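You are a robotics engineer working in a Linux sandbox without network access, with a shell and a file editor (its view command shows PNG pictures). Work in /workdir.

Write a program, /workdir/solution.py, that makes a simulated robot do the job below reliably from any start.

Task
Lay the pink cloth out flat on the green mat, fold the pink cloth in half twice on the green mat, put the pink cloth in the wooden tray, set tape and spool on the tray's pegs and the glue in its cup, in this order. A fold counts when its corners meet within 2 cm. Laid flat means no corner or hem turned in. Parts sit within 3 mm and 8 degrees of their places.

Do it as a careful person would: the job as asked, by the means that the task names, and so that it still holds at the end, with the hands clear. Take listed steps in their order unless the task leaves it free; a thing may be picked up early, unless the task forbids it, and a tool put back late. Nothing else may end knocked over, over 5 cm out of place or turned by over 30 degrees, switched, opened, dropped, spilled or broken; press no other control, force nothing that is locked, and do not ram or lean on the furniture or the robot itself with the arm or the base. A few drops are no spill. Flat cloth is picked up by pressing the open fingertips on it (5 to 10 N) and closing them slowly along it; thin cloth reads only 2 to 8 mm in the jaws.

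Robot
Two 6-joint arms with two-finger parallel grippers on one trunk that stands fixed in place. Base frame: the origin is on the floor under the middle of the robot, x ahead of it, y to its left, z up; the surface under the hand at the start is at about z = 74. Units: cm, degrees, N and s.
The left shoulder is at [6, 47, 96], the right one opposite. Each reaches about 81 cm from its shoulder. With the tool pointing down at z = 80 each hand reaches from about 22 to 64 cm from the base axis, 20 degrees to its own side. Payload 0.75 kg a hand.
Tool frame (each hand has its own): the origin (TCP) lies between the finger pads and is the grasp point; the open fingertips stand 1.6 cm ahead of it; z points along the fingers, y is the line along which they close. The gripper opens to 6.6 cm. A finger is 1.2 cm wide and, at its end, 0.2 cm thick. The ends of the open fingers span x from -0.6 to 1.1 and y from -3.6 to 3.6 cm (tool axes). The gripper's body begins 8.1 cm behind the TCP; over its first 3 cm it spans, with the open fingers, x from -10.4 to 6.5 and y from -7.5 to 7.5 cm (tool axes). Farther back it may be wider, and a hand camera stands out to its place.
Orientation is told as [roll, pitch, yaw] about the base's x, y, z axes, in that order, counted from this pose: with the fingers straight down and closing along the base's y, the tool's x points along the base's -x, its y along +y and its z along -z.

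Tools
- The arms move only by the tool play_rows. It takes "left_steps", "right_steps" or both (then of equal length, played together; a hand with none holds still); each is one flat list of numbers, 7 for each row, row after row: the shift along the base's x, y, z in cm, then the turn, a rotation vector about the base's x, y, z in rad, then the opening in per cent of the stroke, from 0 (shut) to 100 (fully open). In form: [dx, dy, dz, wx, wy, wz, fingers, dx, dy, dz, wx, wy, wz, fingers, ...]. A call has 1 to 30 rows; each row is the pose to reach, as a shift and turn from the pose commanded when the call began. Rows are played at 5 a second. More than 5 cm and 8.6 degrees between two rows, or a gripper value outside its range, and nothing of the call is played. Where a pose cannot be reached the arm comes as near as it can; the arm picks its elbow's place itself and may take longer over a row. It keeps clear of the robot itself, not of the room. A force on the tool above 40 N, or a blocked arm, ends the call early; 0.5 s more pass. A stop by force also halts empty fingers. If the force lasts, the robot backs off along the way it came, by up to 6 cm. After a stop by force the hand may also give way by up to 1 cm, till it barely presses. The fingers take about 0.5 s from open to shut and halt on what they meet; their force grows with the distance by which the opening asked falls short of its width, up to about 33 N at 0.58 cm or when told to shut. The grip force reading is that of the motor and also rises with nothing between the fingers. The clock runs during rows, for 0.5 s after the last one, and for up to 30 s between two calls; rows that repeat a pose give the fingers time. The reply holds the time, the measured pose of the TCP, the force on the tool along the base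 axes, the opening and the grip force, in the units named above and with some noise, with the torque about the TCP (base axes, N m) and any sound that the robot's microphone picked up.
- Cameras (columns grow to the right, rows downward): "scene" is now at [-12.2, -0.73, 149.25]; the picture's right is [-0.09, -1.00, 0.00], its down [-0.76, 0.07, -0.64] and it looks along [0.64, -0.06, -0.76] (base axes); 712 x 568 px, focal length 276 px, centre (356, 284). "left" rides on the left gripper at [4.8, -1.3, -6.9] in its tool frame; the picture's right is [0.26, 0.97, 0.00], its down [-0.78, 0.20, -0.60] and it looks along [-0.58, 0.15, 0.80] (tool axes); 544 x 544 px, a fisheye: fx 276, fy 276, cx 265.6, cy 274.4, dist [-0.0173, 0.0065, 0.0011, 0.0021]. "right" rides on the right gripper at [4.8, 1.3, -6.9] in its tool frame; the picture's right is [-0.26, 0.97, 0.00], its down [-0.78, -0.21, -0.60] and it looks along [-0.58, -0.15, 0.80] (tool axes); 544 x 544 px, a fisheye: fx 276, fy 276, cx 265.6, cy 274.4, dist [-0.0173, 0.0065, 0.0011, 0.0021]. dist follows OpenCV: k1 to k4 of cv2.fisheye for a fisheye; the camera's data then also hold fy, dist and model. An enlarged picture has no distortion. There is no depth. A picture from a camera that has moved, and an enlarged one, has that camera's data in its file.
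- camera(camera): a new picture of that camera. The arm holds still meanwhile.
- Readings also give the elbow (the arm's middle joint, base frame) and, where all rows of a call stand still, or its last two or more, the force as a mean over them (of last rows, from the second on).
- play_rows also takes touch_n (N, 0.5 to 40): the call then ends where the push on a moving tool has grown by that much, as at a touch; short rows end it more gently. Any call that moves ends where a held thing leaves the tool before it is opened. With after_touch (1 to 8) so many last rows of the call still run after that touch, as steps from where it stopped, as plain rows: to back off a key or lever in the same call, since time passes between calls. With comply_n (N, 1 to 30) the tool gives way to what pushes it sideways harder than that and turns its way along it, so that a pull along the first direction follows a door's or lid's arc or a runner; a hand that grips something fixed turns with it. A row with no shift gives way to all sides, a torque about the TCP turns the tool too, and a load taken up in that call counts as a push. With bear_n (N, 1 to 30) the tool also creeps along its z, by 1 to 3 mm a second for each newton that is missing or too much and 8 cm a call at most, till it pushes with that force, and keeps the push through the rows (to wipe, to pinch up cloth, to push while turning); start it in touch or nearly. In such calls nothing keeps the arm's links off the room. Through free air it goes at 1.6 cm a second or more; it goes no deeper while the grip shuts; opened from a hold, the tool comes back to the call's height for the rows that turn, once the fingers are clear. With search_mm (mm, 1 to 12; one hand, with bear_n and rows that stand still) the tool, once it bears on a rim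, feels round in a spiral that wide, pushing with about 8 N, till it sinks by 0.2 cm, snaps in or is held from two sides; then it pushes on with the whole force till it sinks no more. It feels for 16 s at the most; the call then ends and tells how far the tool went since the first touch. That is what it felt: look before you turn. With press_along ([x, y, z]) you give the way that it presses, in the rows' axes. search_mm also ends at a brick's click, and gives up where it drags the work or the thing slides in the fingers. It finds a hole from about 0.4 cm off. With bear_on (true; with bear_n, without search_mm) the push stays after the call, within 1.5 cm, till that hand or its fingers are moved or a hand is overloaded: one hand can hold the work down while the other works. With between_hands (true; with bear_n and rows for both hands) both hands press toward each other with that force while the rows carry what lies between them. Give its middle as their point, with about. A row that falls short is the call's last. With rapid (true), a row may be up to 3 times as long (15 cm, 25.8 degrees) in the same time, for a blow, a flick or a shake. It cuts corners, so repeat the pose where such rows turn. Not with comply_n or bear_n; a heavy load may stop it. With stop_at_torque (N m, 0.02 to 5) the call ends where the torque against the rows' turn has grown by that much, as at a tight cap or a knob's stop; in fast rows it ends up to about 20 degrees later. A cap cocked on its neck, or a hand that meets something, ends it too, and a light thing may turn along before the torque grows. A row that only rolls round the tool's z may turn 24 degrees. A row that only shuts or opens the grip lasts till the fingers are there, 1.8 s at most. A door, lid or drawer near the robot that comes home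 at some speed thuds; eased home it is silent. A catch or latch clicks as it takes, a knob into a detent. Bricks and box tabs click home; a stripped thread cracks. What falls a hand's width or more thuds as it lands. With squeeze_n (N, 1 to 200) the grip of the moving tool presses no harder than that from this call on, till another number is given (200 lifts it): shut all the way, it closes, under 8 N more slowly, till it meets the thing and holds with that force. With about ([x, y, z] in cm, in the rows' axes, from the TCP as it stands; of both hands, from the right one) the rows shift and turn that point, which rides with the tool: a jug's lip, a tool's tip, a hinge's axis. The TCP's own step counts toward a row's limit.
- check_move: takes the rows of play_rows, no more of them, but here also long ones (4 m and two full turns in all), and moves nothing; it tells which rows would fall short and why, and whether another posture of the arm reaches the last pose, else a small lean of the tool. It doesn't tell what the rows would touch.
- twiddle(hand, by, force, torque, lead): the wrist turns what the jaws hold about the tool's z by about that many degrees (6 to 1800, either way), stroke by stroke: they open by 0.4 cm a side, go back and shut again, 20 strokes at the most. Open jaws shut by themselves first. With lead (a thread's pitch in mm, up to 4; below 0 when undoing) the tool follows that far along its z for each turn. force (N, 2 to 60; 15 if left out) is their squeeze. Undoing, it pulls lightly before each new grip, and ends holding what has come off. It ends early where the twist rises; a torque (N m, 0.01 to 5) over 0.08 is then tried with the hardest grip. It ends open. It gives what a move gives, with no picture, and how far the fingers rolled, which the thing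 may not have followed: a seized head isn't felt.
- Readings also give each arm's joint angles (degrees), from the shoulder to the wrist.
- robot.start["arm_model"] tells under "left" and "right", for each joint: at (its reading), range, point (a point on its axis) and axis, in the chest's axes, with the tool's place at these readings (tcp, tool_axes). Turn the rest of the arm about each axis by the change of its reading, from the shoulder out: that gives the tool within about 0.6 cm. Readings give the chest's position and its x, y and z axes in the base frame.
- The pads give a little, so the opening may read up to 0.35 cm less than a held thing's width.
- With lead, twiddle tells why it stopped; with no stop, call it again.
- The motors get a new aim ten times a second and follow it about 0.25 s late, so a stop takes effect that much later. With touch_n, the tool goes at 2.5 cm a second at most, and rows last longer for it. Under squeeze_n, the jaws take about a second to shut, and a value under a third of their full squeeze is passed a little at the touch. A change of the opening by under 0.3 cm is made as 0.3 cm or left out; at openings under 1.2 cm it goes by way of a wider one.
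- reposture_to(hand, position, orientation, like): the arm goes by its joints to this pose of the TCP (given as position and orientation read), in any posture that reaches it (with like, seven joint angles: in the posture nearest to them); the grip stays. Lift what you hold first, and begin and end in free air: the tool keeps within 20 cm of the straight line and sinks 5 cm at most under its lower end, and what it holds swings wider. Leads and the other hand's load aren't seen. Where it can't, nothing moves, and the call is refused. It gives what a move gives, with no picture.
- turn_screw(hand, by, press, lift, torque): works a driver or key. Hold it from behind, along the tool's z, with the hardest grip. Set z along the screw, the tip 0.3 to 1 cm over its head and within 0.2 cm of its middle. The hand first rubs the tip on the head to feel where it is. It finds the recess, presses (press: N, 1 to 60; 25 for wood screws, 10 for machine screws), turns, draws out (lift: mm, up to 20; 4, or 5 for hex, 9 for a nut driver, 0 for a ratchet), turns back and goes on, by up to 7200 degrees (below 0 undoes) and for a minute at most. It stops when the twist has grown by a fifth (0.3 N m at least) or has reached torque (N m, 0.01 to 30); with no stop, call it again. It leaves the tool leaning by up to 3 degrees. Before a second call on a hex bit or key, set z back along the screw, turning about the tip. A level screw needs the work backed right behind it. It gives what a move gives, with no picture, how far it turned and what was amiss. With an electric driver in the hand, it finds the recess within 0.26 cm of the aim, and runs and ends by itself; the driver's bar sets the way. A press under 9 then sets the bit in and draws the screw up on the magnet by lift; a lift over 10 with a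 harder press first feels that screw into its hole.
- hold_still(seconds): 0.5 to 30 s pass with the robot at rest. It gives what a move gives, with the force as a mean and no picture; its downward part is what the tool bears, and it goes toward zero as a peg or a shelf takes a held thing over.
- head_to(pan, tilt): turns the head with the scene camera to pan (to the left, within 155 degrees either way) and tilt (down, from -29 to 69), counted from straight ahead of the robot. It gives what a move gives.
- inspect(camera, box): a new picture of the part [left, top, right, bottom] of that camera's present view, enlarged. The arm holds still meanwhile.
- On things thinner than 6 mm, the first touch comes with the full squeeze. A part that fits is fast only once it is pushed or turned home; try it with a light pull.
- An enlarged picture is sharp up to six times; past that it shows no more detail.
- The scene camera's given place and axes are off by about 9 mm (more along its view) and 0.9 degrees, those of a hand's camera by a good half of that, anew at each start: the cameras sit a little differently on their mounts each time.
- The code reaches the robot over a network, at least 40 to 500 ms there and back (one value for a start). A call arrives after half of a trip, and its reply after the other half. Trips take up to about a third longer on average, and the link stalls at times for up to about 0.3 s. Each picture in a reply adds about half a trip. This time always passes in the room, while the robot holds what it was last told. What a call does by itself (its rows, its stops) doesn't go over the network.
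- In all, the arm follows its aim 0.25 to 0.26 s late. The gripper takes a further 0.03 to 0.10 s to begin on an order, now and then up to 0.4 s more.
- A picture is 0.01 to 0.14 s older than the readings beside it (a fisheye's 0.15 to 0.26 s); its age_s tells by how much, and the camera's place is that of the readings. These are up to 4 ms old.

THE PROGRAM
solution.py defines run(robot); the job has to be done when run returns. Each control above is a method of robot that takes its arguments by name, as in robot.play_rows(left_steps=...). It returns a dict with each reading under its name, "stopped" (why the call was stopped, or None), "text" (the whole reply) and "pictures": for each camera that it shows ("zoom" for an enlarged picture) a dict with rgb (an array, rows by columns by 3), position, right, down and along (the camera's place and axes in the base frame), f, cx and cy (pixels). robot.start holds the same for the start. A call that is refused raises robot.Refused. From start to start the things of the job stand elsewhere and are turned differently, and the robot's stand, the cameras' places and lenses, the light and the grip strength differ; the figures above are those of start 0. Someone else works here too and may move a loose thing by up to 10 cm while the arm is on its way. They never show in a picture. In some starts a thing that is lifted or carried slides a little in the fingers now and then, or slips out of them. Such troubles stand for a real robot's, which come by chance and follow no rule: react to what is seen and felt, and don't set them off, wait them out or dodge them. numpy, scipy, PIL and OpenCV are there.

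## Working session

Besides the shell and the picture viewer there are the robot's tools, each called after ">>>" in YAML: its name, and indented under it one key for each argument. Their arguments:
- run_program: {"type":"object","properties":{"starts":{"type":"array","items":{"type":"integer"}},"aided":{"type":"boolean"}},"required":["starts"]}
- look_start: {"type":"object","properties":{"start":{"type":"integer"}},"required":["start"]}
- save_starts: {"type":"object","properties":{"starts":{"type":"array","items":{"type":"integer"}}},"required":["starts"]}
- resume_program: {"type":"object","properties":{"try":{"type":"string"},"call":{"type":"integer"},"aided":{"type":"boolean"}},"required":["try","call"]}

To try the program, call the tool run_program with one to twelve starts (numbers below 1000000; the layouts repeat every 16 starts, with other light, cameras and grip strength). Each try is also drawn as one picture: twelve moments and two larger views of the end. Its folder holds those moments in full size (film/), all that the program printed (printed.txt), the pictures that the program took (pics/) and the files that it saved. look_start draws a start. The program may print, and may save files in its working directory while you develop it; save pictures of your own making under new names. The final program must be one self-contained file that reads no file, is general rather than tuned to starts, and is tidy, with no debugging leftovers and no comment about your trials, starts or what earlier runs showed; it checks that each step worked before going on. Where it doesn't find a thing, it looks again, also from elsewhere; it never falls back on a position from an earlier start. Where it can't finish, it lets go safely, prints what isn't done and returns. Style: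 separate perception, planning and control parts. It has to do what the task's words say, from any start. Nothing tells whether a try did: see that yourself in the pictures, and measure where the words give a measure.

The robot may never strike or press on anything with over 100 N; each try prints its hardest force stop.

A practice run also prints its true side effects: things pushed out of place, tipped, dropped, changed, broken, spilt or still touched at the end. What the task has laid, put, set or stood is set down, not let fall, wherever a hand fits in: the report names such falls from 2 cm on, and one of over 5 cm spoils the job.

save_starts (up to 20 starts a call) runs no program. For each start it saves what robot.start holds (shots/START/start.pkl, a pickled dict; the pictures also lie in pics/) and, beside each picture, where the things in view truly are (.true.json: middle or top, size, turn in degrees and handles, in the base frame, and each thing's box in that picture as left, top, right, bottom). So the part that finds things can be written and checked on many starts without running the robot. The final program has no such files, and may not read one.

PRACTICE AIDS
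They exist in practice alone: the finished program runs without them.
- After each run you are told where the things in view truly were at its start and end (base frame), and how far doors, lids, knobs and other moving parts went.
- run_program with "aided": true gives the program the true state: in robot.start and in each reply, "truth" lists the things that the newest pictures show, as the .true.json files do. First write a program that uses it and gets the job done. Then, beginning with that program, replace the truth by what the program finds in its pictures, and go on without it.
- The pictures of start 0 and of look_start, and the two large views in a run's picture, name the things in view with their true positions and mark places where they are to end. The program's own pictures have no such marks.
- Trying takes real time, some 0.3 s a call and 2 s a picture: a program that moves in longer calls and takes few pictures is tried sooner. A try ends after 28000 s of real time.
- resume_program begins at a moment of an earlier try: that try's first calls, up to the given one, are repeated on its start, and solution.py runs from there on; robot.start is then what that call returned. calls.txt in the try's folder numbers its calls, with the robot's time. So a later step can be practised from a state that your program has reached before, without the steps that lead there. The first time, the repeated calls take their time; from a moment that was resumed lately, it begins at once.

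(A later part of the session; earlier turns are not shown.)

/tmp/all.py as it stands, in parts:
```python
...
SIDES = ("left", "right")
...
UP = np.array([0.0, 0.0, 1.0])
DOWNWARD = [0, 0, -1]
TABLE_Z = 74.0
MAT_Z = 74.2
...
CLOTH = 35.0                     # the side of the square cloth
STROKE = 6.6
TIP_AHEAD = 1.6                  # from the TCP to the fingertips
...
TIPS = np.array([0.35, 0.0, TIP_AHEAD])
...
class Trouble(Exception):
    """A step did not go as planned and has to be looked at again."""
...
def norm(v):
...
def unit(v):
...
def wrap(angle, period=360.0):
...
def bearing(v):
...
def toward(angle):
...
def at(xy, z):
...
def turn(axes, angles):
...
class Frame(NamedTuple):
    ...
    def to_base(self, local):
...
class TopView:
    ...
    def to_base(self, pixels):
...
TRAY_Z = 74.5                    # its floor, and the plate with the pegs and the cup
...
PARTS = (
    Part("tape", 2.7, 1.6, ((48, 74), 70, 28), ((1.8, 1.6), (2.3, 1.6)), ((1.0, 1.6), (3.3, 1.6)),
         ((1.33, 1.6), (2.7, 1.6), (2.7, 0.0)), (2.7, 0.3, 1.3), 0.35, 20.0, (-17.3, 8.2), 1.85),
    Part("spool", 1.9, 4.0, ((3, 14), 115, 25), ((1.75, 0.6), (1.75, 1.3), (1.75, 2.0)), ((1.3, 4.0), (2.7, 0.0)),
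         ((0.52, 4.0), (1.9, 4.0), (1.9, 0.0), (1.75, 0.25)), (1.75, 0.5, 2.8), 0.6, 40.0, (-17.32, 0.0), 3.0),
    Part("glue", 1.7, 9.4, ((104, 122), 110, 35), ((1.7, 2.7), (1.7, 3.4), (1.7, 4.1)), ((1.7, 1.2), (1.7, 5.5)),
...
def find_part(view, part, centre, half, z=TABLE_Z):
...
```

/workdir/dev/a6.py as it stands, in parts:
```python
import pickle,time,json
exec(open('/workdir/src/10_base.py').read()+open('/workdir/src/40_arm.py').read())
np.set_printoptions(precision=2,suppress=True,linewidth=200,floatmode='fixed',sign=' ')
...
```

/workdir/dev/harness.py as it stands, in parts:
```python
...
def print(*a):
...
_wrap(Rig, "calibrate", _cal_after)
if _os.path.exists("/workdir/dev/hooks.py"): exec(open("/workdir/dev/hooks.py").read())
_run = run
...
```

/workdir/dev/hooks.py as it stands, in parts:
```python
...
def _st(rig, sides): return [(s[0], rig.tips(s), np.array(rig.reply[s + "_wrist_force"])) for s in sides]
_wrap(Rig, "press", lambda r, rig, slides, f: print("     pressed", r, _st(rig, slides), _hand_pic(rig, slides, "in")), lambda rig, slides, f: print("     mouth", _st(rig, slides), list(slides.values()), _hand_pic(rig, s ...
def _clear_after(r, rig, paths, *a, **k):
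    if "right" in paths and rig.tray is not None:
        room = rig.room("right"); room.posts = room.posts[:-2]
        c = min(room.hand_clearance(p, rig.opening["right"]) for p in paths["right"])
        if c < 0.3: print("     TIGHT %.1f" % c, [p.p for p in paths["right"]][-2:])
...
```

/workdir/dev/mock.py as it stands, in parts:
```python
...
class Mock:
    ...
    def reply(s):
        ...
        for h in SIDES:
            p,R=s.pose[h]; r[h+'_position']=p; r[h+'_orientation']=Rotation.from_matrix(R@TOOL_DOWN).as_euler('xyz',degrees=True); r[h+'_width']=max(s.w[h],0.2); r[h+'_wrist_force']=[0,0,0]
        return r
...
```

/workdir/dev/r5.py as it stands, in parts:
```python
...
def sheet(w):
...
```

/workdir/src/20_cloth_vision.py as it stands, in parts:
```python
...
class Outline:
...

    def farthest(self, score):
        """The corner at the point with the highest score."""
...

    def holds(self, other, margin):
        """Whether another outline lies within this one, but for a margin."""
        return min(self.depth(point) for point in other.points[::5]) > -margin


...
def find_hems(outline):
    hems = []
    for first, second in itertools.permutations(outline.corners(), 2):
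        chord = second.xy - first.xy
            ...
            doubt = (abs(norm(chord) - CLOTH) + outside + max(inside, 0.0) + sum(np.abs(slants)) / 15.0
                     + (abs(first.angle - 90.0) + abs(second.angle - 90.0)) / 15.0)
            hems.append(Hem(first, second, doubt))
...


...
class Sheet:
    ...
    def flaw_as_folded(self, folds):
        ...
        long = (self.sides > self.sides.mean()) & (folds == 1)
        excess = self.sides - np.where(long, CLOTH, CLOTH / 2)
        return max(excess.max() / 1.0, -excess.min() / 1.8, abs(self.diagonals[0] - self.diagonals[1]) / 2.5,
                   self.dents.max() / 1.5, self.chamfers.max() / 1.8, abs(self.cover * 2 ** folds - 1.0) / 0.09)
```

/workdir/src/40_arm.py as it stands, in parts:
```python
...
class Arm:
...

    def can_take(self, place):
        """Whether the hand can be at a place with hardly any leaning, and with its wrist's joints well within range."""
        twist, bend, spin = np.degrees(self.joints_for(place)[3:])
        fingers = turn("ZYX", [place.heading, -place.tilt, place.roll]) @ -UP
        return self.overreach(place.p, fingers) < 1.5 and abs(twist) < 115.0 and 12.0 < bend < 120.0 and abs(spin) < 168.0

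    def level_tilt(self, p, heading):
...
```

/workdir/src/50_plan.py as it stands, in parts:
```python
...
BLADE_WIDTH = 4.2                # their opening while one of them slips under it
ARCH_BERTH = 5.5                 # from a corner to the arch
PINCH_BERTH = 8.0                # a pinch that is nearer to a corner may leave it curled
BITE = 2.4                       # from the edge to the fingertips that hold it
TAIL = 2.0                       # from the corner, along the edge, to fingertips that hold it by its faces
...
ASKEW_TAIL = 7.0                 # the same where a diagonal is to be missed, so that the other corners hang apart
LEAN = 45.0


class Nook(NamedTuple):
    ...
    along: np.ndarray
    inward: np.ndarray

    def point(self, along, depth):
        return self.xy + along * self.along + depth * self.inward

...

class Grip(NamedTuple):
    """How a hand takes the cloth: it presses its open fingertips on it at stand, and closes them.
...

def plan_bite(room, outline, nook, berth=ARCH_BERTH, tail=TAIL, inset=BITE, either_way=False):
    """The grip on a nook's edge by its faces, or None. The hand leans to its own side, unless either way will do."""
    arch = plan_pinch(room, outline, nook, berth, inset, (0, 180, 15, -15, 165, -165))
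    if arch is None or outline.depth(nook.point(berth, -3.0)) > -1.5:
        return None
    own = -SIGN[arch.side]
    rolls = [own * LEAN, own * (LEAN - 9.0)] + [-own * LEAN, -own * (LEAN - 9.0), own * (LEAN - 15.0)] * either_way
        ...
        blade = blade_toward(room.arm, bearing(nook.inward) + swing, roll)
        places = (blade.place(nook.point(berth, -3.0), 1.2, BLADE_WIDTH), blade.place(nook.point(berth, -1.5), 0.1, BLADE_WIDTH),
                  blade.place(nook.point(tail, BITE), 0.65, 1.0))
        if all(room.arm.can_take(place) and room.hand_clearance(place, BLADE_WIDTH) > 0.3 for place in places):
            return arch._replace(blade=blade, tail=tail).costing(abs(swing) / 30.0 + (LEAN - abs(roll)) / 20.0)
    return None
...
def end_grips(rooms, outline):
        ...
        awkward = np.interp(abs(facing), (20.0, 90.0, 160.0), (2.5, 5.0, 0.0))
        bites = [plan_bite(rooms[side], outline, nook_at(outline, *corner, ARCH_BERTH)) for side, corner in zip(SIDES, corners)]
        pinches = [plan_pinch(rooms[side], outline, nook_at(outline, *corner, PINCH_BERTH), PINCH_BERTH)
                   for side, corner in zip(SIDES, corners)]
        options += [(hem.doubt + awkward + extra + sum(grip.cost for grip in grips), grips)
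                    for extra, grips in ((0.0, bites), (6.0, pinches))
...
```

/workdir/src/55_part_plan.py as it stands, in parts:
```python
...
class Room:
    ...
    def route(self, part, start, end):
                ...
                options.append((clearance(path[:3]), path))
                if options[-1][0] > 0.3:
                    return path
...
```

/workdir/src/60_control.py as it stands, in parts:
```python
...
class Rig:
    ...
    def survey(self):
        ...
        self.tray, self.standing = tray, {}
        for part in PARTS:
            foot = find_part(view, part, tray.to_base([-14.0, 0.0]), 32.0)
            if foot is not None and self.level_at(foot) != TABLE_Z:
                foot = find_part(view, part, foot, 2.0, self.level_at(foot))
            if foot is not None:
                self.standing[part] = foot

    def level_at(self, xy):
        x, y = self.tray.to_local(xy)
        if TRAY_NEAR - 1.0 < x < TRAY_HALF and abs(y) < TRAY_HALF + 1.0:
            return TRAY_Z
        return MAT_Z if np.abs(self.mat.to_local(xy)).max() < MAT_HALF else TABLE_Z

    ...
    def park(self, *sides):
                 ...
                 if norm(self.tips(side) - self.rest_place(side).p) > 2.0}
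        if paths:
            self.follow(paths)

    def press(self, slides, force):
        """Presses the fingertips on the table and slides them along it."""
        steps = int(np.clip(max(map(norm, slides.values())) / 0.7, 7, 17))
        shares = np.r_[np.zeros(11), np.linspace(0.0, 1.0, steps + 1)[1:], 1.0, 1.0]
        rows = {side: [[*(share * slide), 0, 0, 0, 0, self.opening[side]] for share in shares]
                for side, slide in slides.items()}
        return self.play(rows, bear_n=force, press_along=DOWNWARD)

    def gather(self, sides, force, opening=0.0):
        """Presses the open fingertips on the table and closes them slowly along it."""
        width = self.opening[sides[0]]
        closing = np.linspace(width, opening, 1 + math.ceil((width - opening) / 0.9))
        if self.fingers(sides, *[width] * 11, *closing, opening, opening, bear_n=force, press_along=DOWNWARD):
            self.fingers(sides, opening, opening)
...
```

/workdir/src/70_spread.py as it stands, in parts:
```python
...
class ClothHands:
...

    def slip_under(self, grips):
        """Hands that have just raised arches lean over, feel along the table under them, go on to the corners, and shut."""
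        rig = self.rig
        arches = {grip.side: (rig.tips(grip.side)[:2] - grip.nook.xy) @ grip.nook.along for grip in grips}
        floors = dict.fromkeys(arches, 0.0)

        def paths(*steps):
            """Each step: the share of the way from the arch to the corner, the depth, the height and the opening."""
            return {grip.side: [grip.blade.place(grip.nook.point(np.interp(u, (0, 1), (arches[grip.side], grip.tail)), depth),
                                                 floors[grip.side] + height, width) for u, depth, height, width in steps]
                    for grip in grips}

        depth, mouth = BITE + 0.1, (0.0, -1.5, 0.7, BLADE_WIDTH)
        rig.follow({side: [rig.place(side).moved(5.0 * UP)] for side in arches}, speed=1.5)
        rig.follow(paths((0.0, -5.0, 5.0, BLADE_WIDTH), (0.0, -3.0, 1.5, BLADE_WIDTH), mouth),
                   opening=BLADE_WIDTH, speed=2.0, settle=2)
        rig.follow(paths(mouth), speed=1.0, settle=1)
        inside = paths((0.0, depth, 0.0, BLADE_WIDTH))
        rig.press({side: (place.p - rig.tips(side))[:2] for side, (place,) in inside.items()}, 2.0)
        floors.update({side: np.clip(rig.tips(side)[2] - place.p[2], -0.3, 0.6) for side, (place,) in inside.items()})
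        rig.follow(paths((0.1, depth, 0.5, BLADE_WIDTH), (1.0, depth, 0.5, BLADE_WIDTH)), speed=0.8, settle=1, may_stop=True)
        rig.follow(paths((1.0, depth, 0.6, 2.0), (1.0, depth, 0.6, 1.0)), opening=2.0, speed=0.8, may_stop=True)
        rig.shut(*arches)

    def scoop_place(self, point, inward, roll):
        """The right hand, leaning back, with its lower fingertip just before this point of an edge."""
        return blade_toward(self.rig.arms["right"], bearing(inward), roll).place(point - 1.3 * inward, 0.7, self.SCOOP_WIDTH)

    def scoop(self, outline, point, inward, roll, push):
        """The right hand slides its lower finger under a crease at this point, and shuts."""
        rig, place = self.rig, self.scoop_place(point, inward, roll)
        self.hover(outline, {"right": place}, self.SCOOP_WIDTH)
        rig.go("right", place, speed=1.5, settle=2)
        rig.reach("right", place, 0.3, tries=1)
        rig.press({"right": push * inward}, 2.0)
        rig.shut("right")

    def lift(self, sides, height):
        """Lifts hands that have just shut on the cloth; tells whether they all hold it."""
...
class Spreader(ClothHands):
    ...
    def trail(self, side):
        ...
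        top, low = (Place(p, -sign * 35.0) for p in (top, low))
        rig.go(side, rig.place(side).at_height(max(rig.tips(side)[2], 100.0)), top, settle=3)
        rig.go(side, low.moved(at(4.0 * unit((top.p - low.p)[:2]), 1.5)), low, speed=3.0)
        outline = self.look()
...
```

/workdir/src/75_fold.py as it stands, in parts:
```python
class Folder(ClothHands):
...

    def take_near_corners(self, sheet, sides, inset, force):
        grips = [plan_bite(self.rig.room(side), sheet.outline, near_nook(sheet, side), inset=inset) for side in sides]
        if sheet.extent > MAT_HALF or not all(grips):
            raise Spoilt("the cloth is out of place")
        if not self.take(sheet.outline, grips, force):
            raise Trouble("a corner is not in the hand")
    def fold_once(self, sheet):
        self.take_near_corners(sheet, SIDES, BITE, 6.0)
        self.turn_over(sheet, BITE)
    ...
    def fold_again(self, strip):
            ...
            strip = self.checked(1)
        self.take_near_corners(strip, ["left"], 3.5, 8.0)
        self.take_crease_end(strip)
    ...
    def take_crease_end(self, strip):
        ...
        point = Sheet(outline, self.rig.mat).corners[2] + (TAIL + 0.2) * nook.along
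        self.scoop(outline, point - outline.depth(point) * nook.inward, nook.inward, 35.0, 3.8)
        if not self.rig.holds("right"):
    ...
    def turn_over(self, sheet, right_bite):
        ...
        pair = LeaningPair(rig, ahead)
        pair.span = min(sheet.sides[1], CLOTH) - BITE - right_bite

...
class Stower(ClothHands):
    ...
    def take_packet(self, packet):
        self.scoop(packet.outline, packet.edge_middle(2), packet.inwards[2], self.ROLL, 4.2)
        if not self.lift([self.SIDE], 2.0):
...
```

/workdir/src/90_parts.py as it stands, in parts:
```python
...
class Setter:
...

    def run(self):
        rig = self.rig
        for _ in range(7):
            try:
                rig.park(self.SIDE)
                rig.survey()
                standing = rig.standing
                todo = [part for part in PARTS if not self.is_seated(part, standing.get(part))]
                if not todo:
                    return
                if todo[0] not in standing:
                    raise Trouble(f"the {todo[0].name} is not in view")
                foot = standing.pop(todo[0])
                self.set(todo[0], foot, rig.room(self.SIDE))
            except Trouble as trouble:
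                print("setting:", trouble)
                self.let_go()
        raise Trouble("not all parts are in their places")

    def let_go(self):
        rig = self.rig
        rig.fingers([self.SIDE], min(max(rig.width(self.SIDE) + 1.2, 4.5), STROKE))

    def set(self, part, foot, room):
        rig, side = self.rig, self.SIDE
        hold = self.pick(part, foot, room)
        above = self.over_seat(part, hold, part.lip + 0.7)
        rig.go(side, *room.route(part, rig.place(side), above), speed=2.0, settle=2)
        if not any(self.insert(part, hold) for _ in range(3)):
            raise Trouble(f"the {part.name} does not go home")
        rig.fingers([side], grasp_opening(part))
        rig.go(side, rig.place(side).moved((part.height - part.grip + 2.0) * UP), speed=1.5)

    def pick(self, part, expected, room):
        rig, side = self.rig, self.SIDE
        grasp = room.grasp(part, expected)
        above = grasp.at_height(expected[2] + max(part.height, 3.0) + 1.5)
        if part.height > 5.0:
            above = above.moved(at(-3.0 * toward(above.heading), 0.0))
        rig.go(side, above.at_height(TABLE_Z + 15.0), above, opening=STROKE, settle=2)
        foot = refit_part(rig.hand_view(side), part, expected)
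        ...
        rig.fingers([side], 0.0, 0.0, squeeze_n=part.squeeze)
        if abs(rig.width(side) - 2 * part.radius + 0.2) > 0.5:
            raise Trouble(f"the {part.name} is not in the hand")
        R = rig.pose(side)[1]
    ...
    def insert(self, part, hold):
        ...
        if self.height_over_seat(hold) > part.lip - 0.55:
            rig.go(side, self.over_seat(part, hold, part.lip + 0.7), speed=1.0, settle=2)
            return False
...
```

```bash
cd /workdir; for k in ok miss stop; do python3 dev/mouths.py 118 $k; done; grep -h "folded?" runs/11[5-8]_start*/log.txt | cut -c1-330 | head -30; grep -h "mouth\|pressed" runs/118_start8/log.txt | cut -c1-260 | tail -12
```

```text
84
25
25
[34 207s]   folded? 1 flaw 0.36 cover 0.497 sides [17.51 35.22 17.17 34.94] diag [38.68 39.58] dents [0.04 0.11 0.06 0.22] cham [0.36 0.51 0.11 0.51] ext 20.6 mid [44.14 -5.07] TRUE gap 2.0 far-near L [ 0.2  0.5 -0.7] R [ 1.  -0.5 -1.6]
[181 490s]   folded? 1 flaw 0.33 cover 0.492 sides [17.63 35.15 17.13 34.55] diag [38.53 39.35] dents [0.09 0.21 0.06 0.45] cham [ 0.23  0.51 -0.01  0.35] ext 21.7 mid [47.42 -5.62] TRUE gap 1.4 far-near L [ 0.4  0.8 -0.1] R [ 0.1 -1.4 -0.1]
[188 511s]   folded? 1 flaw 0.34 cover 0.493 sides [34.39 17.38 35.24 17.19] diag [39.13 38.59] dents [0.31 0.15 0.12 0.24] cham [0.24 0.16 0.47 0.28] ext 20.4 mid [46.59 -3.34] TRUE gap 1.5 far-near L [-0.5  0.5 -0.1] R [ 1.5  0.  -0.1]
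[214 569s]   folded? 2 flaw 1.09 cover 0.246 sides [16.55 18.59 16.51 18.5 ] diag [25.29 24.39] dents [0.11 0.07 0.49 0.17] cham [0.64 0.49 1.07 0.11] ext 13.3 mid [46.02 -5.37] TRUE gap 3.4 far-near L [-0.2  0.8  0.3] R [ 1.4  0.1 -0.1] L-R [ 0.9 -2.6  0.2]
[191 402s]   folded? 1 flaw 0.42 cover 0.505 sides [17.52 35.42 17.47 35.09] diag [39.34 39.37] dents [0.13 0.14 0.13 0.2 ] cham [0.18 0.3  0.25 0.35] ext 20.7 mid [45.83 -2.46] TRUE gap 6.5 far-near L [ 6.2 -0.3  0.5] R [6.5 0.  0.2]
[198 422s]   folded? 1 flaw 0.70 cover 0.502 sides [35.7  17.4  35.38 17.33] diag [39.73 39.38] dents [0.17 0.2  0.01 0.16] cham [0.45 0.8  0.19 0.06] ext 21.7 mid [46.4  -2.96] TRUE gap 6.6 far-near L [0.5 6.2 0.5] R [0.2 6.6 0.2]
[216 457s]   folded? 1 flaw 0.50 cover 0.498 sides [34.84 17.23 35.5  17.52] diag [39.75 38.69] dents [0.18 0.23 0.19 0.21] cham [0.43 0.8  0.48 0.18] ext 21.7 mid [46.61 -3.11] TRUE gap 6.6 far-near L [1.  6.2 0.6] R [0.2 6.6 0.2]
[240 502s]   folded? 1 flaw 1.01 cover 0.484 sides [35.14 15.68 35.25 17.78] diag [39.45 38.46] dents [0.68 0.16 0.08 0.11] cham [0.65 0.82 0.16 0.25] ext 21.0 mid [46.02 -3.31] TRUE gap 6.2 far-near L [ 0.3  4.6 -0.2] R [0.6 6.2 0.2]
[209 449s]   folded? 1 flaw 0.43 cover 0.493 sides [16.73 35.16 17.63 34.45] diag [38.63 38.99] dents [0.08 0.07 0.03 0.24] cham [0.22 0.15 0.3  0.28] ext 22.3 mid [46.97 -6.19] TRUE gap 1.4 far-near L [ 0.4  0.6 -1.2] R [ 0.2 -0.9 -0.1]
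[216 470s]   folded? 1 flaw 0.36 cover 0.491 sides [34.69 17.01 35.11 17.24] diag [39.32 38.42] dents [0.1  0.11 0.06 0.09] cham [0.28 0.24 0.21 0.07] ext 20.7 mid [46.75 -3.44] TRUE gap 1.6 far-near L [ 0.   0.9 -1.3] R [ 0.9 -0.1 -0.1]
[241 516s]   folded? 1 flaw 0.45 cover 0.492 sides [34.75 16.69 35.08 17.41] diag [39.33 38.37] dents [0.1  0.19 0.1  0.07] cham [ 0.29 -0.    0.16  0.08] ext 21.1 mid [46.13 -3.39] TRUE gap 1.3 far-near L [ 0.2  0.9 -0.9] R [ 0.9  0.  -0.1]
[265 560s]   folded? 1 flaw 0.43 cover 0.490 sides [34.83 16.92 35.13 17.31] diag [39.3  38.58] dents [0.23 0.07 0.04 0.12] cham [0.3  0.78 0.3  0.03] ext 22.2 mid [44.61 -3.27] TRUE gap 1.7 far-near L [ 1.3  0.9 -0.5] R [ 0.8  0.1 -0.1]
[290 605s]   folded? 1 flaw 0.45 cover 0.489 sides [34.55 16.68 35.08 17.31] diag [39.22 38.25] dents [0.17 0.08 0.05 0.07] cham [0.12 0.42 0.28 0.1 ] ext 22.4 mid [44.16 -3.48] TRUE gap 2.3 far-near L [ 0.9  1.1 -1.8] R [ 0.9  0.1 -0.1]
[297 621s]   folded? 1 flaw 0.25 cover 0.489 sides [34.56 17.06 34.82 17.32] diag [38.87 38.55] dents [0.32 0.28 0.06 0.14] cham [0.33 0.34 0.2  0.13] ext 20.3 mid [45.65 -3.39] TRUE gap 1.5 far-near L [ 0.2  1.  -1.1] R [ 0.8  0.1 -0.1]
[249 534s]      mouth [('l', array([36.44,  7.48, 76.38]), array([ 1.6, -1.5,  2.9]))] [array([-0.69, -4.11])] ['d051_mouth_l.jpg']
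[251 539s]      pressed None [('l', array([35.33,  3.76, 75.98]), array([-7.1,  8.7,  8.6]))] ['d052_in_l.jpg']
[258 549s]      mouth [('r', array([28.14, -9.6 , 75.84]), array([0.6, 0.6, 3.7]))] [array([0.84, 3.71])] ['d054_mouth_r.jpg']
[260 552s]      pressed stopped in row 15 (right hand): the force on the tool passed its limit at 40 N (the readings are from after the stop); the commanded pose is now the measured one [('r', array([28.19, -9.46, 75.49]), array([-0.7,  0.1,  1. ]))] ['d055_in
[273 578s]      mouth [('l', array([34.52,  6.79, 76.37]), array([ 1.6, -2.3,  2.7]))] [array([-0.42, -4.2 ])] ['d057_mouth_l.jpg']
[275 583s]      pressed None [('l', array([33.63,  3.01, 76.05]), array([-4.1,  4.3,  4.4]))] ['d058_in_l.jpg']
[283 594s]      mouth [('r', array([ 27.56, -10.65,  75.59]), array([1.5, 0.3, 1.3]))] [array([0.49, 3.77])] ['d060_mouth_r.jpg']
[285 598s]      pressed stopped in row 15 (right hand): the force on the tool passed its limit at 40 N (the readings are from after the stop); the commanded pose is now the measured one [('r', array([ 27.78, -10.45,  75.44]), array([1.3, 0.1, 1. ]))] ['d061_in
[305 644s]      mouth [('l', array([34.41,  5.48, 76.42]), array([ 1.5, -1.6,  3. ]))] [array([ 0.11, -4.08])] ['d064_mouth_l.jpg']
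[307 649s]      pressed None [('l', array([34.11,  1.95, 75.97]), array([-4.8,  4.7,  3.5]))] ['d065_in_l.jpg']
[315 660s]      mouth [('r', array([ 29.24, -12.64,  75.67]), array([2. , 1.6, 1.8]))] [array([0.09, 3.8 ])] ['d067_mouth_r.jpg']
[317 664s]      pressed stopped in row 16 (right hand): the force on the tool passed its limit at 40 N (the readings are from after the stop); the commanded pose is now the measured one [('r', array([ 29.35, -12.28,  75.46]), array([0.7, 0.7, 0.7]))] ['d068_in
```

```bash
cd /workdir; cp -r src /workdir/dev/src_118; python3 - <<'EOF'
import re
def sub(path, old, new, count=1):
    s=open(path).read(); assert s.count(old)>=1, (path, old[:60]); open(path,'w').write(s.replace(old,new,count))

# ---- vision
p='src/20_cloth_vision.py'
sub(p,'''    inward: np.ndarray
    angle: float
''','''    inward: np.ndarray
    angle: float
    cut: float = 0.0             # how far beyond the outline it lies, where its tip is turned under
''')
sub(p,'''    def farthest(self, score):''','''    def blunt_corners(self):
        """Corners whose tip is missing; each is put where its two edges would meet."""
        angles = self.angles(7.0)
        least = np.min([np.roll(angles, k) for k in range(-25, 26)], 0)
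        corners = []
        for i in np.nonzero((angles == least) & (angles < 125.0) & (len(angles) > 400))[0]:
            loop = np.roll(self.points, -i, 0)
            ahead, behind = ((edge[35], unit(edge[70] - edge[35])) for edge in (loop, loop[::-1]))
            xy = crossing(ahead, behind, loop[0])
            if 1.0 < -self.depth(xy) < 5.5:
                angle = (bearing(behind[1]) - bearing(ahead[1])) % 360.0
                corners.append(Corner(xy, unit(ahead[1] + behind[1]), angle, -self.depth(xy)))
        return corners

    def farthest(self, score):''')
sub(p,'''        """Whether another outline lies within this one, but for a margin."""
        return min(self.depth(point) for point in other.points[::5]) > -margin''','''        """Whether nearly all of another outline lies within this one, but for a margin."""
        return np.mean([self.depth(point) < -margin for point in other.points[::5]]) < 0.15''')
sub(p,"itertools.permutations(outline.corners(), 2)","itertools.permutations(outline.corners() + outline.blunt_corners(), 2)")
sub(p,'''                     + (abs(first.angle - 90.0) + abs(second.angle - 90.0)) / 15.0)''','''                     + sum(abs(corner.angle - 90.0) / 15.0 + 0.8 * corner.cut for corner in (first, second)))''')
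sub(p,'''        excess = self.sides - np.where(long, CLOTH, CLOTH / 2)
''','''        excess = self.sides - np.where(long, CLOTH + 0.1, CLOTH / 2 - 0.4)
''')

# ---- arm
p='src/40_arm.py'
sub(p,'''    def can_take(self, place):
        """Whether the hand can be at a place with hardly any leaning, and with its wrist's joints well within range."""
        twist, bend, spin = np.degrees(self.joints_for(place)[3:])
        fingers = turn("ZYX", [place.heading, -place.tilt, place.roll]) @ -UP
        return self.overreach(place.p, fingers) < 1.5 and abs(twist) < 115.0 and 12.0 < bend < 120.0 and abs(spin) < 168.0
''','''    def can_take(self, *places):
        """Whether the hand can go through these places with its wrist well within reach and range."""
        if self.overreach(places[0].p, turn("ZYX", [places[0].heading, -places[0].tilt, places[0].roll]) @ -UP) > 1.5:
            return False
        twist, bend, spin = np.degrees(np.unwrap([self.joints_for(place)[3:] for place in places], axis=0)).T
        return max(abs(twist)) < 98.0 and 14.0 < min(bend) and max(bend) < 120.0 and max(abs(spin)) < 168.0
''')

# ---- plan
p='src/50_plan.py'
sub(p,'''class Grip(NamedTuple):''','''class Stroke(NamedTuple):
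    """The way on which a blade's lower finger crosses the cloth's edge at this point, along a floor at this level."""
    blade: Blade
    edge: np.ndarray
    inward: np.ndarray
    floor: float

    def slant(self):
        """Pushing straight out from its shoulder the arm would dig the finger in, so the way goes more across."""
        off = wrap(bearing(self.inward) - self.blade.arm.azimuth(self.edge))
        return math.copysign(np.clip(85.0 - abs(off), 0.0, 38.0), off)

    def point(self, depth):
        return self.edge + depth * toward(bearing(self.inward) + self.slant()) / math.cos(math.radians(self.slant()))

    def place(self, depth, height, width):
        return self.blade.place(self.point(depth), self.floor - MAT_Z + height, width)


class Grip(NamedTuple):''')
sub(p,'''def plan_bite(room, outline, nook, berth=ARCH_BERTH, tail=TAIL, inset=BITE, either_way=False):
    """The grip on a nook's edge by its faces, or None. The hand leans to its own side, unless either way will do."""
    arch = plan_pinch(room, outline, nook, berth, inset, (0, 180, 15, -15, 165, -165))
    if arch is None or outline.depth(nook.point(berth, -3.0)) > -1.5:
        return None
''','''def plan_bite(room, outline, nook, berth=None, tail=TAIL, layers=1, either_way=False):
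    """The grip on a nook's edge by its faces, or None. The hand leans to its own side, unless either way will do."""
    berth = berth or ARCH_BERTH
    arch = plan_pinch(room, outline, nook, berth, ARCH_INSET + 1.1 * (layers - 1), (0, 180, 15, -15, 165, -165))
    if arch is None or outline.depth(nook.point(berth, -3.0)) > -1.5:
        return None
    tail = next((t for t in np.arange(tail, berth, 0.3) if outline.depth(nook.point(t, BITE)) > 1.3), berth)
''')
sub(p,'''        places = (blade.place(nook.point(berth, -3.0), 1.2, BLADE_WIDTH), blade.place(nook.point(berth, -1.5), 0.1, BLADE_WIDTH),
                  blade.place(nook.point(tail, BITE), 0.65, 1.0))
        if all(room.arm.can_take(place) and room.hand_clearance(place, BLADE_WIDTH) > 0.3 for place in places):
''','''        mouth, corner = blade.place(nook.point(berth, -2.0), 0.1, BLADE_WIDTH), blade.place(nook.point(tail, BITE), 0.6, 1.0)
        rising = [corner.moved(9.0 * u * UP)._replace(roll=(1.0 - u) * roll) for u in (0.3, 0.6, 1.0)]
        if (room.arm.can_take(corner, *rising) and room.arm.can_take(mouth)
                and min(room.hand_clearance(place, BLADE_WIDTH) for place in (mouth, corner)) > 0.3):
''')
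sub(p,'''ARCH_BERTH = 5.5                 # from a corner to the arch
''','''ARCH_BERTH = 5.5                 # from a corner to the arch
ARCH_INSET = 2.4                 # from the edge to the fingertips that raise it
''')
sub(p,'''        bites = [plan_bite(rooms[side], outline, nook_at(outline, *corner, ARCH_BERTH)) for side, corner in zip(SIDES, corners)]
        pinches = [plan_pinch(rooms[side], outline, nook_at(outline, *corner, PINCH_BERTH), PINCH_BERTH)
                   for side, corner in zip(SIDES, corners)]
''','''        bites, pinches = [], []
        for side, (corner, way) in zip(SIDES, corners):
            berth = max(ARCH_BERTH, 1.4 * corner.cut + 3.3)
            bites.append(plan_bite(rooms[side], outline, nook_at(outline, corner, way, berth), berth))
            berth = max(PINCH_BERTH, berth)
            pinches.append(plan_pinch(rooms[side], outline, nook_at(outline, corner, way, berth), berth))
''')

# ---- control
p='src/60_control.py'
sub(p,'''        if paths:
            self.follow(paths)

    def press(self, slides, force):
        """Presses the fingertips on the table and slides them along it."""
        steps = int(np.clip(max(map(norm, slides.values())) / 0.7, 7, 17))
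        shares = np.r_[np.zeros(11), np.linspace(0.0, 1.0, steps + 1)[1:], 1.0, 1.0]
        rows = {side: [[*(share * slide), 0, 0, 0, 0, self.opening[side]] for share in shares]
                for side, slide in slides.items()}
        return self.play(rows, bear_n=force, press_along=DOWNWARD)
''','''        if paths:
            self.follow(paths, may_stop=True)
        for side in paths:
            twist, bend = self.reply[side + "_joint angles"][4:6]
            if abs(twist) > 60.0 or bend < 20.0 or norm(self.tips(side) - self.rest_place(side).p) > 5.0:
                self.untangle(side)

    def untangle(self, side):
        """Brings an arm that has stuck, or whose wrist has turned over, to its rest place in its usual posture."""
        rest = self.rest_place(side)
        self.go(side, self.place(side).at_height(max(self.tips(side)[2], 97.0)), may_stop=True)
        self.reply = self.robot.reposture_to(hand=side, position=[float(v) for v in rest.p + TIP_AHEAD * UP],
                                             orientation=[0.0, 0.0, rest.heading],
                                             like=list(self.robot.start[side + "_joint angles"]))
        self.lag[side], self.aim[side] = np.zeros(6), rest
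''')

p='src/70_spread.py'
s=open(p).read()
a=s.index('    def slip_under(self, grips):'); b=s.index('    def lift(self, sides, height):')
s=s[:a]+'''    def slip_under(self, grips):
        """Hands that have just raised arches lean over, slide a finger under them, go on to the corners, and shut."""
        rig, depth, strokes = self.rig, BITE + 0.3, {}
        for grip in grips:
            edge = grip.nook.point((rig.tips(grip.side)[:2] - grip.nook.xy) @ grip.nook.along, 0.3)
            strokes[grip.side] = Stroke(grip.blade, edge, grip.nook.inward, rig.level_at(edge))

        def corners(height, width):
            return {grip.side: grip.blade.place(grip.nook.point(grip.tail, depth), strokes[grip.side].floor - MAT_Z + height, width)
                    for grip in grips}

        rig.follow({side: [rig.place(side).moved(5.0 * UP)] for side in strokes}, speed=1.5)
        self.slide_in(strokes, BLADE_WIDTH)
        rig.follow({side: [strokes[side].place(depth - 0.3, 0.6, BLADE_WIDTH), place]
                    for side, place in corners(0.7, BLADE_WIDTH).items()}, speed=0.8, settle=1)
        rig.follow({side: [place, corners(0.8, 1.0)[side]] for side, place in corners(0.8, 2.0).items()}, opening=2.0, speed=0.8)
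        rig.shut(*strokes)

    def slide_in(self, strokes, width):
        """The lower fingers come down before the edge and cross it along the floor; if one catches, a little higher."""
        def paths(*steps):
            return {side: [stroke.place(depth, height, width) for depth, height in steps] for side, stroke in strokes.items()}

        self.rig.follow(paths((-4.5, 4.5), (-3.0, 1.5), (-2.0, 0.6)), opening=width, speed=2.0, settle=2)
        if self.rig.follow(paths((-1.4, SKIM), (0.7, SKIM)), speed=0.5, touch_n=22.0, may_stop=True):
            self.rig.follow(paths((0.7, SKIM + 0.35)), speed=0.5)

    def scoop(self, outline, point, inward, roll, depth):
        """The right hand, leaning back, slides its lower finger under a crease to this depth at this point, and shuts."""
        rig = self.rig
        stroke = Stroke(blade_toward(rig.arms["right"], bearing(inward), roll), point, inward, rig.level_at(point))
        stroke = stroke._replace(edge=2 * point + depth * inward - stroke.point(depth))
        self.hover(outline, {"right": stroke.place(-4.5, 1.5, self.SCOOP_WIDTH)}, self.SCOOP_WIDTH)
        self.slide_in({"right": stroke}, self.SCOOP_WIDTH)
        rig.go("right", stroke.place(depth, 0.4, self.SCOOP_WIDTH), speed=0.6, settle=1)
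        rig.shut("right")

'''+s[b:]
open(p,'w').write(s)
sub(p,'''        rig.go(side, rig.place(side).at_height(max(rig.tips(side)[2], 100.0)), top, settle=3)
''','''        upright = rig.place(side).moved(8.0 * UP)._replace(tilt=0.0, roll=0.0)
        rig.go(side, upright, upright.at_height(max(upright.p[2], 100.0)), top, settle=3)
''')
sub('src/50_plan.py','''LEAN = 45.0
''','''LEAN = 45.0
SKIM = 0.1                       # how high over the floor a sliding finger is told to be
''')
p='src/75_fold.py'
sub(p,'''    def take_near_corners(self, sheet, sides, inset, force):
        grips = [plan_bite(self.rig.room(side), sheet.outline, near_nook(sheet, side), inset=inset) for side in sides]''','''    def take_near_corners(self, sheet, sides, layers):
        grips = [plan_bite(self.rig.room(side), sheet.outline, near_nook(sheet, side), layers=layers) for side in sides]''')
sub(p,"self.take(sheet.outline, grips, force)","self.take(sheet.outline, grips, 4.0 + 2.0 * layers)")
sub(p,"self.take_near_corners(sheet, SIDES, BITE, 6.0)","self.take_near_corners(sheet, SIDES, 1)")
sub(p,'''self.take_near_corners(strip, ["left"], 3.5, 8.0)''','''self.take_near_corners(strip, ["left"], 2)''')
sub(p,"nook.inward, 35.0, 3.8)","nook.inward, 35.0, 2.5)")
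sub(p,"self.ROLL, 4.2)","self.ROLL, 2.9)")
sub(p,"pair.span = min(sheet.sides[1], CLOTH) - BITE - right_bite","pair.span = min(sheet.sides[1], CLOTH) - BITE - right_bite + 0.6")
EOF
grep -n "either_way\|plan_bite" src/*.py | cut -c1-170
```

```text
src/50_plan.py:132:def plan_bite(room, outline, nook, berth=None, tail=TAIL, layers=1, either_way=False):
src/50_plan.py:140:    rolls = [own * LEAN, own * (LEAN - 9.0)] + [-own * LEAN, -own * (LEAN - 9.0), own * (LEAN - 15.0)] * either_way
src/50_plan.py:154:        grip = plan_bite(room, outline, nook_at(outline, corner, way, berth), berth, tail, either_way=True)
src/50_plan.py:221:            bites.append(plan_bite(rooms[side], outline, nook_at(outline, corner, way, berth), berth))
src/70_spread.py:220:                and all(plan_bite(rig.room(side), sheet.outline, near_nook(sheet, side)) for side in SIDES))
src/75_fold.py:36:        grips = [plan_bite(self.rig.room(side), sheet.outline, near_nook(sheet, side), layers=layers) for side in sides]
```

```bash
cd /workdir; python3 - <<'EOF'
def sub(path, old, new, count=1):
    s=open(path).read(); assert s.count(old)>=1, (path, old[:60]); open(path,'w').write(s.replace(old,new,count))
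p='src/60_control.py'
sub(p,'''        for part in PARTS:
            foot = find_part(view, part, tray.to_base([-14.0, 0.0]), 32.0)
            if foot is not None and self.level_at(foot) != TABLE_Z:
                foot = find_part(view, part, foot, 2.0, self.level_at(foot))
            if foot is not None:
                self.standing[part] = foot
''','''        for part in PARTS:
            self.spot(view, part, tray.to_base([-14.0, 0.0]), 32.0)

    def spot(self, view, part, centre, half):
        """Notes where a part stands, if this view shows it on the table, the mat or the tray."""
        foot = find_part(view, part, centre, half)
        if foot is None or self.level_at(foot) != TABLE_Z:
            foot = find_part(view, part, centre, half, TRAY_Z) if foot is None else foot
            foot = None if foot is None else find_part(view, part, foot, 2.0, self.level_at(foot))
        if foot is not None:
            self.standing[part] = foot
''')
sub('src/55_part_plan.py',"if options[-1][0] > 0.3:","if options[-1][0] > 0.8:")
p='src/90_parts.py'
s=open(p).read()
a=s.index('    def run(self):'); b=s.index('    def pick(self')
s=s[:a]+'''    def run(self):
        rig = self.rig
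        for _ in range(9):
            try:
                rig.park(self.SIDE)
                rig.survey()
                part = next((part for part in PARTS if not self.is_seated(part, self.find(part))), None)
                if part is None:
                    return
                foot = rig.standing.pop(part)
                self.set(part, foot, rig.room(self.SIDE))
            except Trouble as trouble:
                print("setting:", trouble)
        raise Trouble("not all parts are in their places")

    def find(self, part):
        """A part's foot; one that the scene camera does not show is looked for with the hand's camera."""
        rig = self.rig
        for spot in rig.tray.to_base([[-17.0, 2.0], [-17.0, -17.0], [-17.0, 17.0], [0.0, -15.0]]):
            if part in rig.standing:
                break
            rig.go(self.SIDE, Place(at(spot, TABLE_Z + 18.0), rig.tray.yaw), opening=STROKE, settle=2)
            rig.spot(rig.hand_view(self.SIDE), part, spot, 16.0)
        if part not in rig.standing:
            raise Trouble(f"the {part.name} is not in view")
        return rig.standing[part]

    def grips(self, part):
        return abs(self.rig.width(self.SIDE) - 2 * part.radius + 0.2) < 0.5

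    def set(self, part, foot, room):
        """Takes a part to its seat; if it does not go home there, it is put back where it stood."""
        rig, side = self.rig, self.SIDE
        try:
            hold = self.pick(part, foot, room)
            home = rig.place(side)
            route = room.route(part, home, self.over_seat(part, hold, part.lip + 1.3))
            try:
                rig.go(side, *route[:2], speed=2.0)
                rig.go(side, *route[2:], speed=2.0, settle=2)
                if not any(self.insert(part, hold) for _ in range(3)):
                    raise Trouble(f"the {part.name} does not go home")
            except Trouble:
                if self.grips(part):
                    rig.go(side, rig.place(side).at_height(route[2].p[2]), route[1], route[0], speed=1.5, settle=1)
                    rig.go(side, home, speed=0.6, touch_n=10.0, may_stop=True)
                raise
        finally:
            rig.fingers([side], max(grasp_opening(part), rig.opening[side]))
            rig.go(side, rig.place(side).moved((part.height - part.grip + 2.0) * UP), speed=1.5, may_stop=True)

'''+s[b:]
open(p,'w').write(s)
sub(p,'''        if abs(rig.width(side) - 2 * part.radius + 0.2) > 0.5:
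            raise Trouble(f"the {part.name} is not in the hand")''','''        if not self.grips(part):
            raise Trouble(f"the {part.name} is not in the hand")''')
sub(p,"rig.go(side, self.over_seat(part, hold, part.lip + 0.7), speed=1.0, settle=2)","rig.go(side, self.over_seat(part, hold, part.lip + 1.0), speed=1.0, settle=2)")

# dev hooks
p='dev/hooks.py'
s=open(p).read()
a=s.index('_wrap(Rig, "press"'); b=s.index('def _clear_after')
s=s[:a]+'''import random as _random
_rnd = _random.Random(int(_START) + 1000)
def _vary(w, *a):
    if globals().get("_VARY"):
        g = globals(); g.update({k: _rnd.choice(v) for k, v in _VARY.items()})
_wrap(ClothHands, "look", None, _vary)
def _low(rig, side):
    p, R = rig.pose(side); return (p + R @ TIPS - R[:, 1] * np.sign(R[2, 1]) * rig.width(side) / 2 - 0.6 * abs(R[2, 0]) * UP) - [0, 0, MAT_Z]
def _slide_in(self, strokes, width, _f=ClothHands.slide_in):
    rig = self.rig; follow = rig.follow; n = [0]
    def spy(*a, **k):
        r = follow(*a, **k); n[0] += 1
        if n[0] == 1: print("     mouth", _st(rig, strokes), [k.inward for k in strokes.values()], _hand_pic(rig, strokes, "mouth"))
        else: print("     slid", r and "stopped", [(s[0], _low(rig, s) - at(k.point(0.7), k.floor - MAT_Z), round(k.slant()), np.array(rig.reply[s + "_wrist_force"])) for s, k in strokes.items()])
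        return r
    rig.follow = spy
    try: _f(self, strokes, width)
    finally: del rig.follow
    print("     vary", {k: globals()[k] for k in globals().get("_VARY", {})})
ClothHands.slide_in = _slide_in
_wrap(Rig, "shut", None, lambda rig, *sides: print("     atcorner", [(s[0], _low(rig, s), rig.tips(s) - rig.aim[s].p) for s in sides], _hand_pic(rig, sides, "in") if globals().get("_INPICS") else ""))
_wrap(Rig, "untangle", None, lambda rig, side: print("UNTANGLE", side, rig.reply[side + "_joint angles"], rig.tips(side)))
_wrap(ClothHands, "scoop", lambda r, w, *a: print("  scooped", w.rig.width("right")))
'''+s[b:]
s=s.replace('''def _clear_after(r, rig, paths, *a, **k):
''','''def _clear_after(r, rig, paths, *a, **k):
    for s in paths:
        if not r and k.get("settle") and norm(rig.tips(s) - paths[s][-1].p) > 2.5: print("     SHORT", s, paths[s][-1].p, rig.tips(s), rig.reply[s + "_joint angles"])
''')
open(p,'w').write(s)
EOF
cat > dev/f1.py <<'EOF'
_LIMIT = 620
_ZOOM = True
_HANDPICS = True
_INPICS = False
_VARY = dict(ARCH_BERTH=(5.5, 8.0), ARCH_INSET=(1.5, 2.4), ARCH_WIDTH=(3.4, 2.4), SKIM=(0.1, -0.15))
def run(robot):
    rig = Rig(robot)
    rig.calibrate()
    try:
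        for tries in range(3):
            Spreader(rig, tries > 0).run()
            try:
                Folder(rig, 1.0).run()
            except Spoilt as t:
                print("starting over (not really)", t)
                ClothHands(rig).put_down()
                if "2 folds" not in str(t): continue
            Stower(rig).run(5.0)
            break
    except (SystemError, Spoilt, Trouble) as t:
        print("gave up cloth", repr(t))
        ClothHands(rig).put_down()
    if _S["t"] < _LIMIT:
        try: Setter(rig).run()
        except Trouble as t: print("gave up", t); rig.let_go_safely()
EOF
sed -i "s/r\[h+'_wrist_force'\]=\[0,0,0\]/r[h+'_wrist_force']=[0,0,0]; r[h+'_joint angles']=[0,0,0,0,0,90,0]/" dev/mock.py; time python3 dev/t7.py 2>&1 | cut -c1-250
```

```text
Frame(origin=array([ 50.1 , -10.95]), yaw=0.0)
[35.31 35.39 35.34 35.22] 0.23188409229836643
(47, -2) 0 [('left', 'B-36/0', array([34.99, 13.2 ]), -89, 0, 0.7), ('right', 'B+36/-1', array([ 35.27, -17.04]), 89, 0, 0.7)]
(47, -2) 20 [('left', 'B-45/-10', array([30.7 ,  8.18]), -70, 0, 1.1), ('right', 'B+45/20', array([ 40.72, -20.38]), 110, 0, 0.5)]
(47, -2) 40 [('left', 'P', array([29.99,  3.74]), -51, 0, 0.1), ('right', 'P', array([ 49.33, -19.84]), 130, 0, 0.6)]
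(47, -2) -20 [('left', 'B-45/-20', array([41.04, 16.18]), -110, 0, 0.4), ('right', 'B+45/11', array([ 30.3 , -12.15]), 72, 0, 1.1)]
(47, -2) -40 [('left', 'P', array([49.46, 15.71]), -129, 0, 0.6), ('right', 'P', array([29.92, -7.51]), 50, 0, 0.1)]
(45, -10) 0 [('left', 'B-36/0', array([33.1,  5.2]), -90, 0, 0.7), ('right', 'B+45/0', array([ 33.02, -25.11]), 89, 0, 0.3)]
(45, -10) 20 [('left', 'B-45/-9', array([28.63,  0.15]), -69, 0, 1.0), ('right', 'B+36/20', array([ 38.97, -28.21]), 111, 0, 1.0)]
(45, -10) 40 [('left', 'P', array([28.13, -4.32]), -50, 0, 0.1), ('right', 'P', array([ 47.36, -27.81]), 130, 0, 0.7)]
(45, -10) -20 [('left', 'P', array([41.26,  7.46]), -110, 0, 0.4), ('right', 'P', array([ 31.05, -21.02]), 68, 0, 0.1)]
(45, -10) -40 [('left', 'P', array([47.51,  7.87]), -129, 0, 0.5), ('right', 'P', array([ 28.03, -15.63]), 50, 0, 0.0)]
(42, 5) 0 [('left', 'B-45/-14', array([30.16, 20.16]), -89, 0, 0.8), ('right', 'B+45/14', array([ 29.99, -10.16]), 89, 0, 0.7)]
(42, 5) 20 [('left', 'P', array([27.64, 15.91]), -71, 0, 0.1), ('right', 'P', array([ 38.24, -12.46]), 110, 0, 0.4)]
(42, 5) 40 [('left', 'P', array([47.49, 22.02]), 41, 0, 0.7), ('right', 'P', array([24.3 ,  2.59]), 200, 0, 1.6)]
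(42, 5) -20 [('left', 'B-45/9', array([58.53, 14.65]), -96, 26, 2.5), ('right', 'B+45/-19', array([ 48.49, -13.11]), 71, 0, 0.2)]
(42, 5) -40 None
(50, 8) 0 [('left', 'B-45/0', array([37.95, 23.06]), -91, 0, 0.3), ('right', 'B+45/1', array([37.93, -7.2 ]), 92, 0, 0.3)]
(50, 8) 20 [('left', 'B-45/-10', array([33.62, 18.27]), -70, 0, 1.1), ('right', 'B+45/18', array([ 43.78, -10.25]), 109, 0, 0.4)]
(50, 8) 40 [('left', 'P', array([32.78, 13.49]), -51, 0, 0.0), ('right', 'P', array([52.5 , -9.07]), 109, 18, 1.5)]
(50, 8) -20 [('left', 'B-45/-20', array([43.83, 26.33]), -111, 0, 0.5), ('right', 'B+36/-5', array([33.48, -2.2 ]), 70, 0, 1.0)]
(50, 8) -40 [('left', 'P', array([52.5 , 25.76]), -129, 0, 0.7), ('right', 'P', array([33.03,  2.5 ]), 51, 0, 0.1)]
lay_from_end ok 49 0.4s {}
[('left', 'B-45/14', array([59.4 ,  6.78]), -75, 32, 2.0), ('right', 'B+45/0', array([ 59.31, -22.92]), 90, 4, 0.5)]
lay_from_end ok 48 0.4s {}
find_diagonal TROUBLE the cloth has slipped out
find_end TROUBLE the cloth has slipped out
fold_once ok 43 0.7s {}
0.6878565305421169
turn_strip ok 19 0.2s {}
0.8900280718748697
fold_again ok 56 0.7s {}
1.0402241156363132
take_packet ok 12 0.1s {}
draw_into ok 14 0.2s {}
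fetch ok 6 0.0s {}
Frame(origin=array([50.63, -9.16]), yaw=0.8593693706337291)
[35.39 35.26 35.38 35.36] 0.2586919196447985
(47, -2) 0 [('left', 'B-36/-1', array([35.12, 13.11]), -91, 0, 0.7), ('right', 'B+36/0', array([ 34.8 , -16.47]), 91, 0, 0.7)]
(47, -2) 20 [('left', 'B-45/-10', array([30.67,  8.15]), -70, 0, 1.1), ('right', 'B+45/18', array([ 40.89, -20.17]), 109, 0, 0.4)]
(47, -2) 40 [('left', 'P', array([29.78,  3.56]), -51, 0, 0.1), ('right', 'P', array([ 49.24, -19.96]), 131, 0, 0.6)]
(47, -2) -20 [('left', 'B-45/-19', array([40.93, 16.28]), -109, 0, 0.4), ('right', 'B+36/9', array([ 30.68, -12.13]), 69, 0, 1.5)]
(47, -2) -40 [('left', 'P', array([49.49, 15.84]), -131, 0, 0.6), ('right', 'P', array([29.95, -7.53]), 51, 0, 0.0)]
(45, -10) 0 [('left', 'B-36/1', array([32.91,  5.23]), -88, 0, 0.6), ('right', 'B+45/0', array([ 32.87, -24.73]), 89, 0, 0.3)]
(45, -10) 20 [('left', 'B-45/19', array([51.43,  7.98]), -70, 6, 0.4), ('right', 'B+45/-11', array([ 61.35, -19.23]), 94, 36, 2.9)]
(45, -10) 40 [('left', 'P', array([28.03, -4.37]), -50, 0, 0.1), ('right', 'P', array([ 47.57, -27.61]), 129, 0, 0.7)]
(45, -10) -20 [('left', 'P', array([41.12,  7.45]), -110, 0, 0.4), ('right', 'P', array([ 30.84, -20.84]), 70, 0, 0.1)]
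(45, -10) -40 [('left', 'P', array([47.46,  7.78]), -131, 0, 0.5), ('right', 'P', array([ 28.15, -15.59]), 49, 0, 0.0)]
(42, 5) 0 [('left', 'B-45/-15', array([30.04, 20.16]), -90, 0, 0.8), ('right', 'B+45/14', array([29.77, -9.29]), 89, 0, 0.7)]
(42, 5) 20 [('left', 'P', array([27.86, 15.91]), -70, 0, 0.1), ('right', 'P', array([ 38.28, -12.43]), 110, 0, 0.4)]
(42, 5) 40 None
(42, 5) -20 [('left', 'B-45/10', array([58.57, 14.4 ]), -95, 26, 2.5), ('right', 'B+45/-19', array([ 48.36, -13.32]), 70, 0, 0.2)]
(42, 5) -40 None
(50, 8) 0 [('left', 'B-45/0', array([38.01, 23.12]), -89, 0, 0.3), ('right', 'B+45/1', array([37.73, -7.42]), 91, 0, 0.3)]
(50, 8) 20 [('left', 'B-45/-9', array([33.61, 18.14]), -69, 0, 1.1), ('right', 'B+45/18', array([ 44.22, -10.06]), 108, 0, 0.4)]
(50, 8) 40 [('left', 'P', array([32.89, 13.48]), -49, 0, 0.0), ('right', 'P', array([52.19, -9.28]), 111, 14, 1.4)]
(50, 8) -20 [('left', 'B-45/-18', array([44.18, 26.24]), -109, 0, 0.5), ('right', 'B+36/-6', array([33.55, -1.74]), 69, 0, 1.0)]
(50, 8) -40 [('left', 'P', array([52.41, 25.76]), -130, 0, 0.7), ('right', 'P', array([32.98,  2.48]), 51, 0, 0.1)]
lay_from_end ok 50 0.4s {}
[('left', 'B-45/15', array([59.98,  8.15]), -75, 32, 2.0), ('right', 'B+36/0', array([ 59.82, -19.72]), 90, 14, 1.2)]
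lay_from_end ok 48 0.4s {}
find_diagonal TROUBLE the cloth has slipped out
find_end TROUBLE the cloth has slipped out
fold_once ok 43 0.6s {}
0.6963303849931108
turn_strip ok 20 0.2s {}
0.9015388392791301
fold_again ok 56 0.7s {}
0.8867972309574021
take_packet ok 12 0.1s {}
draw_into ok 14 0.1s {}
fetch ok 6 0.0s {}
real	0m27.883s
user	0m26.045s
sys	0m2.878s
```

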